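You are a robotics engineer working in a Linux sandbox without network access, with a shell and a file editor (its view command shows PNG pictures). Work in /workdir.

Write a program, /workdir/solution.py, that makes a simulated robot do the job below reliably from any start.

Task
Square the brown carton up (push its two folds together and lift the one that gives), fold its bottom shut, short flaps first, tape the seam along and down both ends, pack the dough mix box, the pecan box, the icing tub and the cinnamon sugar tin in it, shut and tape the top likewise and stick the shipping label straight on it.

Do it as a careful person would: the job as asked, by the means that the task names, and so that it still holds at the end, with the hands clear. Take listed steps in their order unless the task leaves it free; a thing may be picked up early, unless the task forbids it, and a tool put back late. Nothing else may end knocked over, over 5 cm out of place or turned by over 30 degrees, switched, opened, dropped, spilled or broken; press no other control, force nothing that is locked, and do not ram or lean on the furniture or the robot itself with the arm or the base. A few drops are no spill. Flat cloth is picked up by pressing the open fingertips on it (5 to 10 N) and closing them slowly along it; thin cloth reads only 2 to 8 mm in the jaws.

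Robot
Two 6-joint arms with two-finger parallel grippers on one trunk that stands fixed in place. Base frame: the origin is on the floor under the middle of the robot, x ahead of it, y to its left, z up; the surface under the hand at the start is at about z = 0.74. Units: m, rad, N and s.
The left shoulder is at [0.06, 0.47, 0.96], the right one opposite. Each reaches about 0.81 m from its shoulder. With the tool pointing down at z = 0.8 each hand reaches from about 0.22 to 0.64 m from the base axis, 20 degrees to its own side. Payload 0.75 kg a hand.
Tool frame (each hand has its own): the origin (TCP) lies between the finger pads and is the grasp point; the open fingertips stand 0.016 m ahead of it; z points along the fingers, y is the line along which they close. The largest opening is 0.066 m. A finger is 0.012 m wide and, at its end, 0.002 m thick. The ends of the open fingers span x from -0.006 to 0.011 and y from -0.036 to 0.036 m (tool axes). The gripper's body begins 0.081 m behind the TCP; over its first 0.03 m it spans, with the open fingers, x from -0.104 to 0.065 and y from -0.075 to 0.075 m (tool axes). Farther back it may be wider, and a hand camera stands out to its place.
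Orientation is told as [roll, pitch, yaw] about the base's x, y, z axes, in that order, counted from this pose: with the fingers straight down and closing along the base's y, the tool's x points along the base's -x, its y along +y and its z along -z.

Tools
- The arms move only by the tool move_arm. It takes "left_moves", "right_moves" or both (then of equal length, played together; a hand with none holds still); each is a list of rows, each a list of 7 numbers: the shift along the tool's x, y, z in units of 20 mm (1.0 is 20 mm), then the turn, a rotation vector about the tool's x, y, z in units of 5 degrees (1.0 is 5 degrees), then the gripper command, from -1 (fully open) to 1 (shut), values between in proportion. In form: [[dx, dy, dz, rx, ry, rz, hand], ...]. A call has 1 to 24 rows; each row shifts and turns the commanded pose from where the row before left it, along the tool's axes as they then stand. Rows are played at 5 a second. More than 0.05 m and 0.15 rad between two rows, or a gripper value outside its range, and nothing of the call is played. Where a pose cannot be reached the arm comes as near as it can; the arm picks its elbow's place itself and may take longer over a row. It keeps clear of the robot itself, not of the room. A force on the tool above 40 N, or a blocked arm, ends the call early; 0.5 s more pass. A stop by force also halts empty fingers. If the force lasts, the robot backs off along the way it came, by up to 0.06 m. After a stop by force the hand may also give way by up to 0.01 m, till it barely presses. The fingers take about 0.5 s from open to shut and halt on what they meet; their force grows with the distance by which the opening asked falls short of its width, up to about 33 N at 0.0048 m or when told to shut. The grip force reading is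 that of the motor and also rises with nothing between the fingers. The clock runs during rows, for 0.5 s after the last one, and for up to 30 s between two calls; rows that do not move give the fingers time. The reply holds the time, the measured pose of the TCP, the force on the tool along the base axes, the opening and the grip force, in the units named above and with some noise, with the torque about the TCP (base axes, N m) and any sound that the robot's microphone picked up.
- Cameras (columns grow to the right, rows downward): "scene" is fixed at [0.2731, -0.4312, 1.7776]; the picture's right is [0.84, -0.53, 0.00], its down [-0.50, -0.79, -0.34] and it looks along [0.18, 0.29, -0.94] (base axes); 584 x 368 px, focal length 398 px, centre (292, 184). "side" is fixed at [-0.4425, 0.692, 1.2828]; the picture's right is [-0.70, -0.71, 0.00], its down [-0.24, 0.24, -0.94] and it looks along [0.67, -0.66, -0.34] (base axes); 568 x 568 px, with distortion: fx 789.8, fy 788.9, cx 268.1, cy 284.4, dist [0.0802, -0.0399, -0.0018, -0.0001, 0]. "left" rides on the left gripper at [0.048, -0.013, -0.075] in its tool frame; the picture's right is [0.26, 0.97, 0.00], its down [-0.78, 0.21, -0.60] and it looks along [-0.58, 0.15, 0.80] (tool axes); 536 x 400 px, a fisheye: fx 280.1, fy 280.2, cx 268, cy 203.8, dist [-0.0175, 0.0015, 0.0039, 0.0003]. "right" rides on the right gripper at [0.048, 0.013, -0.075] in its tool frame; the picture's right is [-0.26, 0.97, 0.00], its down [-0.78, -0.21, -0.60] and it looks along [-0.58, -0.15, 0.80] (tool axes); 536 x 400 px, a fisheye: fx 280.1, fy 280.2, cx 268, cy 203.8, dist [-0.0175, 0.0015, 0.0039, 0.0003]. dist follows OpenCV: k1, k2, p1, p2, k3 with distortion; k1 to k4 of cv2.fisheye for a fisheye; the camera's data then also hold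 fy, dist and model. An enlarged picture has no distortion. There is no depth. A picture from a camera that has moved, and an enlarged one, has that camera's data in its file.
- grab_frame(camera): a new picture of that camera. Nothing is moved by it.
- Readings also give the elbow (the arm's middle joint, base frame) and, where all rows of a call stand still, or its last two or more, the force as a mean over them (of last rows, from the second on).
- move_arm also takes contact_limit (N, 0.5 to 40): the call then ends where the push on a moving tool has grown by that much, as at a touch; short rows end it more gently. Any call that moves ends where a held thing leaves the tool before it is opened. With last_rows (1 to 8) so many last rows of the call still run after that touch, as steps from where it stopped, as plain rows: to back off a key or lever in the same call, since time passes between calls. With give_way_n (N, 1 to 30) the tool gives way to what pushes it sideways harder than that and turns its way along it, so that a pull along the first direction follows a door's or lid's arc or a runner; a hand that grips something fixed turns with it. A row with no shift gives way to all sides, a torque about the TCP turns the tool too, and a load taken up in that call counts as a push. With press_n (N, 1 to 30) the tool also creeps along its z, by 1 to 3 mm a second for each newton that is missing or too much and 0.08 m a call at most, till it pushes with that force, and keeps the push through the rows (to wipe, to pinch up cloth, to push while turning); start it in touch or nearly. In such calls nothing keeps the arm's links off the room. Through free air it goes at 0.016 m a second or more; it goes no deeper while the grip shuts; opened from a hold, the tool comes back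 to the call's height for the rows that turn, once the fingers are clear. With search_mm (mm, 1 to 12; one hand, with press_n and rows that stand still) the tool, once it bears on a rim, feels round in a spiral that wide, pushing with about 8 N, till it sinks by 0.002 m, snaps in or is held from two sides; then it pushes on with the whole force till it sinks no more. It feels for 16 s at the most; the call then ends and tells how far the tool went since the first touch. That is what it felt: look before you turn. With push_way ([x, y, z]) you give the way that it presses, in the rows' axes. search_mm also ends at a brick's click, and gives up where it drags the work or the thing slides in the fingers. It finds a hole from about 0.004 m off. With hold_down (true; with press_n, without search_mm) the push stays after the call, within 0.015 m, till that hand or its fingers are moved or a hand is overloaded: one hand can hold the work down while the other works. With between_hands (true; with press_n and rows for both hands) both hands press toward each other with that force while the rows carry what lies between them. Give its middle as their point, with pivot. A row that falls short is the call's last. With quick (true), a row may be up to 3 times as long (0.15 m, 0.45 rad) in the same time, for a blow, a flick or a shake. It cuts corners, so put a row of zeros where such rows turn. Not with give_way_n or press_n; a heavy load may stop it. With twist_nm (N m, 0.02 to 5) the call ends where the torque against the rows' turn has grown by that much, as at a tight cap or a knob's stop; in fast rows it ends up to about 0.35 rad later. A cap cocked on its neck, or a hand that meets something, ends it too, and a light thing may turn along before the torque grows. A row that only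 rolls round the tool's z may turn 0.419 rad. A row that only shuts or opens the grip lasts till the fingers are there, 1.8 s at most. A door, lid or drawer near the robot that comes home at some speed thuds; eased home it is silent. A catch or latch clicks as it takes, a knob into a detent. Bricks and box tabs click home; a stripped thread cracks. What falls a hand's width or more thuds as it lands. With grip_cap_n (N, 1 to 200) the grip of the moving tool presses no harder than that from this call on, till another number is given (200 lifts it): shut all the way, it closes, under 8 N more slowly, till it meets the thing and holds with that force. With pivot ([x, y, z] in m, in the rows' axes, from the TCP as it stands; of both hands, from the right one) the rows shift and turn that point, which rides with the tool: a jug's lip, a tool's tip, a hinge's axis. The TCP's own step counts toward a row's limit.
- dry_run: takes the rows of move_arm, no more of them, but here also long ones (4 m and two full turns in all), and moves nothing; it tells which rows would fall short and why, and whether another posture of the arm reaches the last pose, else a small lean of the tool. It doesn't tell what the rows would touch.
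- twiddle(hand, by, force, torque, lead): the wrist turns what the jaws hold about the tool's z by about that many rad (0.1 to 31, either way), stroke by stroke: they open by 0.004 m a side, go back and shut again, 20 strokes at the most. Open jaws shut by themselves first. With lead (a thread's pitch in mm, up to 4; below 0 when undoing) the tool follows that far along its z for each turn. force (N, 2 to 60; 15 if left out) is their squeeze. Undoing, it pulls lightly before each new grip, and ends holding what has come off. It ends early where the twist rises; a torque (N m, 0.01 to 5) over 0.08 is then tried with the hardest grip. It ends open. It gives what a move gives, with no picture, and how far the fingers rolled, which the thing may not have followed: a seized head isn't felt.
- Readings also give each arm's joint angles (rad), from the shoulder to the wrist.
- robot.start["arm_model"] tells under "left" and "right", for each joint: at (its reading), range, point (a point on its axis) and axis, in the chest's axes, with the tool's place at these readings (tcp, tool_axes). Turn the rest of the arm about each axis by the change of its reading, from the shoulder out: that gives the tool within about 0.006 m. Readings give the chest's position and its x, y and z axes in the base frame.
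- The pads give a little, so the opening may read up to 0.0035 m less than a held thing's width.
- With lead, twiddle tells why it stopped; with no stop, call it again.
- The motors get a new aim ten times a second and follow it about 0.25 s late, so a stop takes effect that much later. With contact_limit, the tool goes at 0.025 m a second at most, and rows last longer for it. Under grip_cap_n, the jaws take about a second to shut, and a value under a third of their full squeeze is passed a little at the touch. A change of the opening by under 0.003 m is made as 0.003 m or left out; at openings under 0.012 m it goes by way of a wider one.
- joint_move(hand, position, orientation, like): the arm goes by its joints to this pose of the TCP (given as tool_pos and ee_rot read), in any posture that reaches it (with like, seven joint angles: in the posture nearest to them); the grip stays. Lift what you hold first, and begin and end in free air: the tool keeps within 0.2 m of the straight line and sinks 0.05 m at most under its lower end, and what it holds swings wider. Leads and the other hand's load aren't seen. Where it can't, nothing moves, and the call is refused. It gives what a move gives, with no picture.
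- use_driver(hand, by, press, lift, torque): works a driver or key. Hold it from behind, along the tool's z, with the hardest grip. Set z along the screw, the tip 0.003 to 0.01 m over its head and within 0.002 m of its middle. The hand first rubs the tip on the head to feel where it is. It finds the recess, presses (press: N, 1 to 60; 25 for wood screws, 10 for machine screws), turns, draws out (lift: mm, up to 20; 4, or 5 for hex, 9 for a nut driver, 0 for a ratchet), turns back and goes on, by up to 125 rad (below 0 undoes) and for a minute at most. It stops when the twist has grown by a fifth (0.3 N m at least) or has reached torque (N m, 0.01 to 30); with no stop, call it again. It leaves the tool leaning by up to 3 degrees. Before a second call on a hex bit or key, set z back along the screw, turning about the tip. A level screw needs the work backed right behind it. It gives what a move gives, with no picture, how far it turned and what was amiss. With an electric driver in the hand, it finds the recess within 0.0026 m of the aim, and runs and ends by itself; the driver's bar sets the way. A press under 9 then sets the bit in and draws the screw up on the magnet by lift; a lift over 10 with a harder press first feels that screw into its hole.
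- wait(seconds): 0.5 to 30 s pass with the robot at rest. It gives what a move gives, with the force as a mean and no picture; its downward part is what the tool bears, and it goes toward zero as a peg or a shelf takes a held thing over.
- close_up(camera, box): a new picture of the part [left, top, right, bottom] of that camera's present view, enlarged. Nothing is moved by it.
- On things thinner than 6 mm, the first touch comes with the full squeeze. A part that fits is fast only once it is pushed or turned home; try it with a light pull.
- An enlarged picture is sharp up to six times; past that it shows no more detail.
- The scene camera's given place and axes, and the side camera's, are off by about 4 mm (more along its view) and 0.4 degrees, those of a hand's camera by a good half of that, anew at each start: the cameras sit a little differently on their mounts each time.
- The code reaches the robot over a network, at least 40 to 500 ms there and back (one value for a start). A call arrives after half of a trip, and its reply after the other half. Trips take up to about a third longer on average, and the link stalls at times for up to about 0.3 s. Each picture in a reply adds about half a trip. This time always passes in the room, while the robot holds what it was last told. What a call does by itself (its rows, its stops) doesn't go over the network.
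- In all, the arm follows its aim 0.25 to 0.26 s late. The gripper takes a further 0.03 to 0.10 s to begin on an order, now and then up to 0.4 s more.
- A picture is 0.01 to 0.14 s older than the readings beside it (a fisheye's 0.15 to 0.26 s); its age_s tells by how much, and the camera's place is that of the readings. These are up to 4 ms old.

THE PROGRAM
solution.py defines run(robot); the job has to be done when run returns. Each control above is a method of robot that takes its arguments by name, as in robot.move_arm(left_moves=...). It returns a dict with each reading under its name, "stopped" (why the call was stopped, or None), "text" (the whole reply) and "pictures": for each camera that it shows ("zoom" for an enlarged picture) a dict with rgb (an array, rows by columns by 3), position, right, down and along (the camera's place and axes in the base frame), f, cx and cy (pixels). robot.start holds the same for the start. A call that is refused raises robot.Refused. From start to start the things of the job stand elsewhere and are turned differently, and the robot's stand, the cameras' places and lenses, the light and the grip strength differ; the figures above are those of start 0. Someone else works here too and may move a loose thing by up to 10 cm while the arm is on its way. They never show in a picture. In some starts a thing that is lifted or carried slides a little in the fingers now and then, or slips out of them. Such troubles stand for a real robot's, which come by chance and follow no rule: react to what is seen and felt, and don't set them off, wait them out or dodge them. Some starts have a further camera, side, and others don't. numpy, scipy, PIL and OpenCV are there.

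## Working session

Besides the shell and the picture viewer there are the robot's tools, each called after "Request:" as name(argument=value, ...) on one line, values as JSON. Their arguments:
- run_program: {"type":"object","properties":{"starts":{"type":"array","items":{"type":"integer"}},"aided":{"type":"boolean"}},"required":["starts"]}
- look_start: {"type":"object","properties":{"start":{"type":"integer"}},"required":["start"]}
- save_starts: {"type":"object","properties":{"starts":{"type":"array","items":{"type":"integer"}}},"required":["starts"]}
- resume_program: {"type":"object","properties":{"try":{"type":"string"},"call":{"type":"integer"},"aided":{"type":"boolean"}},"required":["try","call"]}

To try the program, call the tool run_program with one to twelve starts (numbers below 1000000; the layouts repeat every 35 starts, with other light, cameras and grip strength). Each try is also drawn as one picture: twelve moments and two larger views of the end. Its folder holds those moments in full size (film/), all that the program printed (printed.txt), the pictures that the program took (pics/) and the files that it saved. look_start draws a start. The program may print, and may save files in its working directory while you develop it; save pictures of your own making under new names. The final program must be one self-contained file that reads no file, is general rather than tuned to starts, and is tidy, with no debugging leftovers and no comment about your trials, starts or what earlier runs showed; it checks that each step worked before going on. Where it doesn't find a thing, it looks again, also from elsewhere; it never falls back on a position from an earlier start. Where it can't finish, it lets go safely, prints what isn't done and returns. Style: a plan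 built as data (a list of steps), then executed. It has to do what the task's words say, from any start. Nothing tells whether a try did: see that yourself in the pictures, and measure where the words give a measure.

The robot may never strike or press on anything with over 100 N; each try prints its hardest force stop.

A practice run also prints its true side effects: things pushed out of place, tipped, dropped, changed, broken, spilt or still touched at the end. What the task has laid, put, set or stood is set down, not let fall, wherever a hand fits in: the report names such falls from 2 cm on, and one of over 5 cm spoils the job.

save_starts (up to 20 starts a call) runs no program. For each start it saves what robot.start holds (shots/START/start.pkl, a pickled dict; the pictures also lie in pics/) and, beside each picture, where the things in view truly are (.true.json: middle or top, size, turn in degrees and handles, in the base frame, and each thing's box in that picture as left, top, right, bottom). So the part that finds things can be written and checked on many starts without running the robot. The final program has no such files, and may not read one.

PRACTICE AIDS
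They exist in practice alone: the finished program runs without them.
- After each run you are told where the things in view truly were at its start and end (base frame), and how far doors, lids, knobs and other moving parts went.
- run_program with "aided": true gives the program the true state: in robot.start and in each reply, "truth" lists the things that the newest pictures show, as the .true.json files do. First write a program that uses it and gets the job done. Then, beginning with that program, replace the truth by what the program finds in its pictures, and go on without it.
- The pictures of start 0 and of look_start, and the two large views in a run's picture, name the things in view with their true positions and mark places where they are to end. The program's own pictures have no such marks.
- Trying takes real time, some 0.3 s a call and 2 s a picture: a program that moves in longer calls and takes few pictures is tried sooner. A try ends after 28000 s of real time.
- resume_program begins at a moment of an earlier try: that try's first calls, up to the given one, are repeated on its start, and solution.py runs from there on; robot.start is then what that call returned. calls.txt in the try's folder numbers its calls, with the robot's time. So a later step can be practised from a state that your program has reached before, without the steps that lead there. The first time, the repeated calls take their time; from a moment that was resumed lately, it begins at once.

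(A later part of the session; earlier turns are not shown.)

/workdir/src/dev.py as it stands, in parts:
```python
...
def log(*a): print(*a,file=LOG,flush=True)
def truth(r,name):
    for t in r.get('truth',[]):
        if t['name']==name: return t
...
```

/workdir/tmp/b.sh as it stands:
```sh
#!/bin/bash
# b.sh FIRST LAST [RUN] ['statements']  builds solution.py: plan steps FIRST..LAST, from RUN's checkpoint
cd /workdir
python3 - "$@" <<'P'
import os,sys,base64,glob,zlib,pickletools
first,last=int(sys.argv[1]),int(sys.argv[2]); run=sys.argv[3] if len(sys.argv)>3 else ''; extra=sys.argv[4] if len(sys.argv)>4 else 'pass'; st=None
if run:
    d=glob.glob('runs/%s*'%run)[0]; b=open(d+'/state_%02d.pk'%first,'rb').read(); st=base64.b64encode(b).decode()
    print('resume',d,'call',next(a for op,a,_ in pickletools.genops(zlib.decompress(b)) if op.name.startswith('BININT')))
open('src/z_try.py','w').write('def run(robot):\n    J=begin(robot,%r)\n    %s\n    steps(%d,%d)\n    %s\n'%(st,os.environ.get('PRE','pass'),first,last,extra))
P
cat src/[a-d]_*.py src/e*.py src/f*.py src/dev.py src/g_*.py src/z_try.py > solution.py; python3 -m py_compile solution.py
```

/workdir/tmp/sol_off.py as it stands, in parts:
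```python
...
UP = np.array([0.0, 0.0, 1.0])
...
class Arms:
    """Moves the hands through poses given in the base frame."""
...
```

```bash
cd /workdir && cat >> src/dev.py <<'E'
def inhand(tag):
    h=J.right; r=J.arms.robot.grab_frame(camera='right'); g=truth(r,'red tape gun')
    if g: log(' inhand',tag,'#%d'%CALLS[0],np.round((np.array(g['centre'])-h.p)@h.R*1000),'g in tool',np.round(-UP@h.R,2),'w%.1f'%(h.width*1000),'y%.0f t%.0f'%(g['yaw'],g['tilt']))
def watch_gun():
    _j=Arms.jump; _p=Arms.play; n=[0]
    def j(A,h,q):
        r=_j(A,h,q)
        if h.side<0 and h.weight: inhand('jump')
        return r
    def p(A,paths,**o):
        r=_p(A,paths,**o); n[0]+=1
        if J.right in paths and J.right.weight and (n[0]%9==0 or J.right.p[2]>1.15 or 'grip_cap_n' in o): inhand('play')
        return r
    Arms.jump=j; Arms.play=p
E
grep -n "^PARK\|^SURVEY" -A2 src/e1_lens.py | head; PRE='ATTEMPTS=1; globals().update(locals()); watch_gun()' tmp/b.sh 8 9 124_start58
```

```text
3:PARK = vec(0, -35, 125, 0, 80, 0) * DEG
4:SURVEY = np.array([(75, 0, 125, -60, 65, -25), (25, 35, 70, 0, 80, -100), (15, 25, 90, -130, -50, -50),
5-                   (85, 45, 60, 115, -70, 40), (10, 15, 115, 95, 55, 55), (70, 55, 35, -25, 65, 155)]) * DEG
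6-ARM_SPREAD = np.r_[vec(1.2, 0.3, 0.2, 2.5, 2.5, 2.5) * DEG, [0.002] * 3, [0.003] * 3]
resume runs/124_start58 call 492
```

Request:
resume_program(try="124_start58", call=492, aided=true)

```text
start 58: the program ran to its end; ended at 1001 s after 128 calls; force stops 0; side effects: kit mix is still touched; kit pecans is still touched; kit icing is still touched; kit sugar is still touched; picture: runs/125_start58/film.png
truly, at the start (base frame, m): dough mix box middle [0.321, 0.147, 0.779], turned 115.0 degrees; brown carton inside top [0.401, -0.133, 0.828], turned -114.0 degrees; pecan box middle [0.371, 0.269, 0.771], turned 115.0 degrees; icing tub middle [0.414, 0.157, 0.774], turned 112.0 degrees; cinnamon sugar tin middle [0.279, 0.254, 0.78], turned 112.0 degrees; shipping label middle [0.549, 0.126, 0.815], turned -106.0 degrees; packing board middle [0.348, 0.204, 0.742], turned 112.0 degrees; brown carton left bottom flap middle [0.374, -0.082, 0.749], turned to 0.0 degrees (shut 90.0, open 0.0); brown carton front bottom flap middle [0.356, -0.112, 0.742], turned to 0.0 degrees (shut 90.0, open 0.0); label feeder middle [0.574, 0.119, 0.777], turned -106.0 degrees; brown carton back bottom flap middle [0.286, -0.267, 0.752], turned to 0.0 degrees (shut 90.0, open 0.0); brown carton left wall middle [0.46, -0.121, 0.749], turned to 2.0 degrees (shut 90.0, open 0.0); brown carton right bottom flap middle [0.275, -0.301, 0.745], turned to -0.0 degrees (shut 90.0, open 0.0); brown carton back wall middle [0.376, -0.308, 0.752], turned to 178.0 degrees (shut 90.0, open 0.0); brown carton right wall middle [0.362, -0.34, 0.745], turned to 2.0 degrees (shut 90.0, open 0.0); brown carton left top flap middle [0.547, -0.16, 0.749], turned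 to 0.0 degrees (shut 90.0, open 0.0)
truly, at the end (base frame, m): brown carton middle [0.357, -0.242, 0.881], turned -39.0 degrees; dough mix box middle [0.089, -0.058, 0.867], turned 90.0 degrees; brown carton inside top [0.412, -0.175, 0.931], turned -39.0 degrees; pecan box middle [-0.042, 0.06, 0.859], turned 0.0 degrees; icing tub middle [0.088, 0.063, 0.862], turned 51.0 degrees; cinnamon sugar tin middle [-0.042, -0.057, 0.868], turned 82.0 degrees; shipping label middle [0.549, 0.126, 0.815], turned -106.0 degrees; red tape gun middle [0.418, -0.585, 0.769], turned 5.0 degrees; brown carton front top flap middle [0.357, -0.241, 0.783], turned to 1.0 degrees (shut 90.0, open 0.0); brown carton right wall middle [0.504, -0.25, 0.881], turned to 92.1 degrees (shut 90.0, open 0.0); brown carton right top flap middle [0.504, -0.25, 0.787], turned to -0.0 degrees (shut 90.0, open 0.0); brown carton right bottom flap middle [0.469, -0.224, 0.933], turned to 90.0 degrees (shut 90.0, open 0.0); brown carton front bottom flap middle [0.384, -0.208, 0.937], turned to 90.2 degrees (shut 90.0, open 0.0); packing board middle [0.348, 0.204, 0.742], turned 112.0 degrees
truly, parts that move: brown carton left bottom flap turns from 90 (shut) to 0 (open) degrees: 0 at the start, 0 to 101.9 on the way, 90 at the end; brown carton front bottom flap turns from 90 (shut) to 0 (open) degrees: 0 at the start, -1.1 to 90.3 on the way, 90.2 at the end; brown carton back bottom flap turns from 90 (shut) to 0 (open) degrees: 0 at the start, -15.4 to 90.3 on the way, 90.3 at the end; brown carton left wall turns from 90 (shut) to 0 (open) degrees: 2 at the start, 2 to 135 on the way, 92.1 at the end; brown carton right bottom flap turns from 90 (shut) to 0 (open) degrees: -0 at the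 start, -0 to 100.4 on the way, 90 at the end; brown carton back wall turns from 90 (shut) to 0 (open) degrees: 178 at the start, 45 to 178 on the way, 87.9 at the end; brown carton right wall turns from 90 (shut) to 0 (open) degrees: 2 at the start, 2 to 135 on the way, 92.1 at the end; brown carton left top flap turns from 90 (shut) to 0 (open) degrees: 0 at the start, 0 to 0 on the way, 0 at the end
```

```bash
cd /workdir && grep -v vuz runs/125_start58/log.txt | sed 's/  */ /g; s/\[ /[/g' | cut -c1-150
```

```text
== 8 tape the bottom #492
 Carton [0.412 -0.17 50.96 90. 90. 90. 90. ] [0.88 0.04 0.15] | BOX357,-242,881/y-39/t90 lw92
 tape gun [0.4198 -0.5801 6.3 ] 0.56 0.06
gun r (0,0,5) m1.94
 inhand play #511 [24. -16. 38.] g in tool [-0.63 -0.01 0.77] w21.9 y7 t17
 inhand play #513 [24. -16. 38.] g in tool [-0.63 -0.01 0.77] w21.7 y7 t17
gun #515 |l e[0 -2 9] F[-1 -1 14] w65.5 |r e[-4 -1 -4] F[6 -5 -1] w21.7 BOX357,-242,881/y-39/t90 Fb90 GUN-320,-260,121/t17 Kb90 lb90 lw92 rb90
tape l (48,45) m1.96 | r (-4,-15,-70) m1.94
 inhand jump #517 [25. -18. 38.] g in tool [-0.28 -0.52 0.81] w21.7 y56 t48
 inhand jump #519 [26. -18. 37.] g in tool [0.32 -0.47 0.83] w21.7 y98 t80
 inhand jump #521 [26. -16. 38.] g in tool [0.54 0.06 0.84] w21.7 y-48 t89
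 inhand play #523 [27. -16. 38.] g in tool [0.54 0.06 0.84] w21.7 y-47 t89
 inhand play #525 [24. -16. 36.] g in tool [0.57 0.07 0.82] w21.7 y-18 t92
 inhand play #527 [26. -16. 38.] g in tool [0.55 0.07 0.83] w21.7 y-36 t90
 inhand play #529 [26. -15. 38.] g in tool [0.56 0.07 0.82] w21.7 y-25 t91
 inhand play #537 [27. -16. 38.] g in tool [0.55 0.06 0.83] w21.7 y-33 t90
 inhand play #547 [26. -20. 37.] g in tool [0.55 0.1 0.83] w22.7 y-34 t91
 inhand play #557 [27. -16. 40.] g in tool [0.55 0.19 0.81] w21.7 y-38 t90
 inhand play #567 [27. -16. 40.] g in tool [0.51 0.36 0.78] w21.7 y-40 t90
 inhand play #577 [26. -18. 38.] g in tool [0.47 0.51 0.73] w22.0 y-40 t90
 inhand play #587 [28. -16. 40.] g in tool [0.32 0.86 0.41] w21.8 y-43 t92
 inhand play #595 [27. -11. 41.] g in tool [0.41 0.7 0.58] w22.6 y-40 t91
 inhand jump #601 [29. -12. 41.] g in tool [0.28 0.66 0.7 ] w22.6 y-68 t81
 inhand jump #603 [29. -13. 42.] g in tool [0.22 0.56 0.8 ] w22.5 y-95 t74
 inhand jump #605 [29. -16. 44.] g in tool [0.2 0.43 0.88] w21.9 y-121 t72
 inhand jump #607 [28. -16. 43.] g in tool [0.19 -0.01 0.98] w21.9 y172 t68
 seam 99999999999999999999999
== 9 lay the tape gun down #608
 inhand jump #610 [25. -18. 43.] g in tool [0.01 -0.14 0.99] w21.9 y78 t58
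 inhand jump #612 [25. -14. 43.] g in tool [-0.09 0. 1. ] w21.8 y3 t52
 inhand play #614 [39. -17. 22.] g in tool [-0.1 -0. 1. ] w21.8 y5 t12
 tape gun [0.4221 -0.5837 5.5 ] 0.56 0.06
```

```bash
cd /workdir && PRE='resync(robot,579); J.right.goal.grip=SHUT; J.left.goal.grip=SHUT; J.carry_gun(); del J.room["tape gun"]; inhand("first"); watch_gun(); J.park(J.left,J.right); inhand("end"); return' tmp/b.sh 8 7 124_start58; sed -n 574,586p runs/124_start58/calls.txt | tr '\n' ';'
```

```text
resume runs/124_start58 call 492
574 946.1 s move_arm;575 947.4 s move_arm;576 948.7 s move_arm;577 950.0 s move_arm;578 954.8 s move_arm;579 958.5 s move_arm;580 960.1 s joint_move;581 961.6 s joint_move;582 963.0 s joint_move;583 964.7 s joint_move;584 966.4 s joint_move;585 968.4 s joint_move;586 968.8 s close_up;
```

Request:
resume_program(try="124_start58", call=584, aided=true)

```text
start 58: the program ran to its end; ended at 973 s after 7 calls; force stops 0; side effects: tape gun is still touched; kit mix is still touched; kit pecans is still touched; kit icing is still touched; kit sugar is still touched; picture: runs/126_start58/film.png
truly, at the start (base frame, m): dough mix box middle [0.321, 0.147, 0.779], turned 115.0 degrees; brown carton inside top [0.401, -0.133, 0.828], turned -114.0 degrees; pecan box middle [0.371, 0.269, 0.771], turned 115.0 degrees; icing tub middle [0.414, 0.157, 0.774], turned 112.0 degrees; cinnamon sugar tin middle [0.279, 0.254, 0.78], turned 112.0 degrees; shipping label middle [0.549, 0.126, 0.815], turned -106.0 degrees; packing board middle [0.348, 0.204, 0.742], turned 112.0 degrees; brown carton left bottom flap middle [0.374, -0.082, 0.749], turned to 0.0 degrees (shut 90.0, open 0.0); brown carton front bottom flap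 middle [0.356, -0.112, 0.742], turned to 0.0 degrees (shut 90.0, open 0.0); label feeder middle [0.574, 0.119, 0.777], turned -106.0 degrees; brown carton back bottom flap middle [0.286, -0.267, 0.752], turned to 0.0 degrees (shut 90.0, open 0.0); brown carton left wall middle [0.46, -0.121, 0.749], turned to 2.0 degrees (shut 90.0, open 0.0); brown carton right bottom flap middle [0.275, -0.301, 0.745], turned to -0.0 degrees (shut 90.0, open 0.0); brown carton back wall middle [0.376, -0.308, 0.752], turned to 178.0 degrees (shut 90.0, open 0.0); brown carton right wall middle [0.362, -0.34, 0.745], turned to 2.0 degrees (shut 90.0, open 0.0); brown carton left top flap middle [0.547, -0.16, 0.749], turned to 0.0 degrees (shut 90.0, open 0.0)
truly, at the end (base frame, m): brown carton middle [0.357, -0.241, 0.881], turned -39.0 degrees; dough mix box middle [0.089, -0.058, 0.867], turned 90.0 degrees; brown carton inside top [0.412, -0.174, 0.931], turned -39.0 degrees; pecan box middle [-0.042, 0.06, 0.859], turned 0.0 degrees; icing tub middle [0.088, 0.063, 0.862], turned 51.0 degrees; cinnamon sugar tin middle [-0.042, -0.057, 0.868], turned 82.0 degrees; shipping label middle [0.549, 0.126, 0.815], turned -106.0 degrees; red tape gun middle [0.255, -0.482, 0.993], turned 167.0 degrees; brown carton front bottom flap middle [0.385, -0.208, 0.937], turned to 90.2 degrees (shut 90.0, open 0.0); brown carton right bottom flap middle [0.47, -0.223, 0.933], turned to 90.0 degrees (shut 90.0, open 0.0); brown carton front top flap middle [0.357, -0.241, 0.783], turned to 0.7 degrees (shut 90.0, open 0.0); brown carton right wall middle [0.504, -0.249, 0.881], turned to 92.1 degrees (shut 90.0, open 0.0); brown carton left bottom flap middle [0.35, -0.121, 0.933], turned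 to 90.0 degrees (shut 90.0, open 0.0); brown carton back bottom flap middle [0.435, -0.137, 0.937], turned to 90.3 degrees (shut 90.0, open 0.0); brown carton left wall middle [0.315, -0.095, 0.881], turned to 92.1 degrees (shut 90.0, open 0.0); brown carton right top flap middle [0.504, -0.25, 0.787], turned to -0.0 degrees (shut 90.0, open 0.0)
truly, parts that move: brown carton left bottom flap turns from 90 (shut) to 0 (open) degrees: 0 at the start, 0 to 90 on the way, 90 at the end; brown carton front bottom flap turns from 90 (shut) to 0 (open) degrees: 0 at the start, 0 to 90.3 on the way, 90.2 at the end; brown carton back bottom flap turns from 90 (shut) to 0 (open) degrees: 0 at the start, 0 to 90.3 on the way, 90.3 at the end; brown carton left wall turns from 90 (shut) to 0 (open) degrees: 2 at the start, 2 to 92.1 on the way, 92.1 at the end; brown carton right bottom flap turns from 90 (shut) to 0 (open) degrees: -0 at the start, -0 to 90 on the way, 90 at the end; brown carton back wall turns from 90 (shut) to 0 (open) degrees: 178 at the start, 87.9 to 178 on the way, 87.9 at the end; brown carton right wall turns from 90 (shut) to 0 (open) degrees: 2 at the start, 2 to 92.1 on the way, 92.1 at the end; brown carton left top flap turns from 90 (shut) to 0 (open) degrees: 0 at the start, 0 to 0 on the way, 0 at the end
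```

```bash
cd /workdir && grep -v vuz runs/126_start58/log.txt | sed 's/  */ /g; s/\[ /[/g' | cut -c1-150; tail -3 runs/126_start58/printed.txt; ls runs/126_start58/pics; ls runs/125_start58/pics | grep right.png | tr '\n' ' '
```

```text
 inhand first #580 [28. -13. 42.] g in tool [0.22 0.55 0.81] w22.5 y-95 t75
 inhand jump #583 [28. -14. 43.] g in tool [0.19 0.28 0.94] w22.5 y-137 t69
 inhand jump #585 [28. -14. 44.] g in tool [0.19 -0.01 0.98] w22.4 y167 t69
 inhand end #586 [28. -15. 44.] g in tool [0.19 -0.01 0.98] w22.4 y167 t69
643_right.json
643_right.png
646_right.json
646_right.png
648_right.json
648_right.png
649_right.json
649_right.png
552_right.png 556_right.png 565_right.png 567_right.png 571_right.png 573_right.png 575_right.png 577_right.png 579_right.png 581_right.png 583_right.png 591_right.png 601_right.png 612_right.png 622_right.png 633_right.png 643_right.png 651_right.png 657_right.png 659_right.png 661_right.png 663_right.png 667_right.png 669_right.png 671_right.png 676_right.png 
```

```bash
cd /workdir && wc -l src/*.py && cat tmp/b.sh
```

```text
   181 src/a_geom.py
   192 src/b_arms.py
   180 src/c_room.py
   101 src/d_carton.py
   177 src/dev.py
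   121 src/e1_lens.py
   124 src/e2_fit.py
   199 src/e3_eyes.py
   868 src/f_steps.py
    20 src/g_plan.py
    12 src/h_run.py
     5 src/z_try.py
  2180 total
#!/bin/bash
# b.sh FIRST LAST [RUN] ['statements']  builds solution.py: plan steps FIRST..LAST, from RUN's checkpoint
cd /workdir
python3 - "$@" <<'P'
import os,sys,base64,glob,zlib,pickletools
first,last=int(sys.argv[1]),int(sys.argv[2]); run=sys.argv[3] if len(sys.argv)>3 else ''; extra=sys.argv[4] if len(sys.argv)>4 else 'pass'; st=None
if run:
    d=glob.glob('runs/%s*'%run)[0]; b=open(d+'/state_%02d.pk'%first,'rb').read(); st=base64.b64encode(b).decode()
    print('resume',d,'call',next(a for op,a,_ in pickletools.genops(zlib.decompress(b)) if op.name.startswith('BININT')))
open('src/z_try.py','w').write('def run(robot):\n    J=begin(robot,%r)\n    %s\n    steps(%d,%d)\n    %s\n'%(st,os.environ.get('PRE','pass'),first,last,extra))
P
cat src/[a-d]_*.py src/e*.py src/f*.py src/dev.py src/g_*.py src/z_try.py > solution.py; python3 -m py_compile solution.py
```

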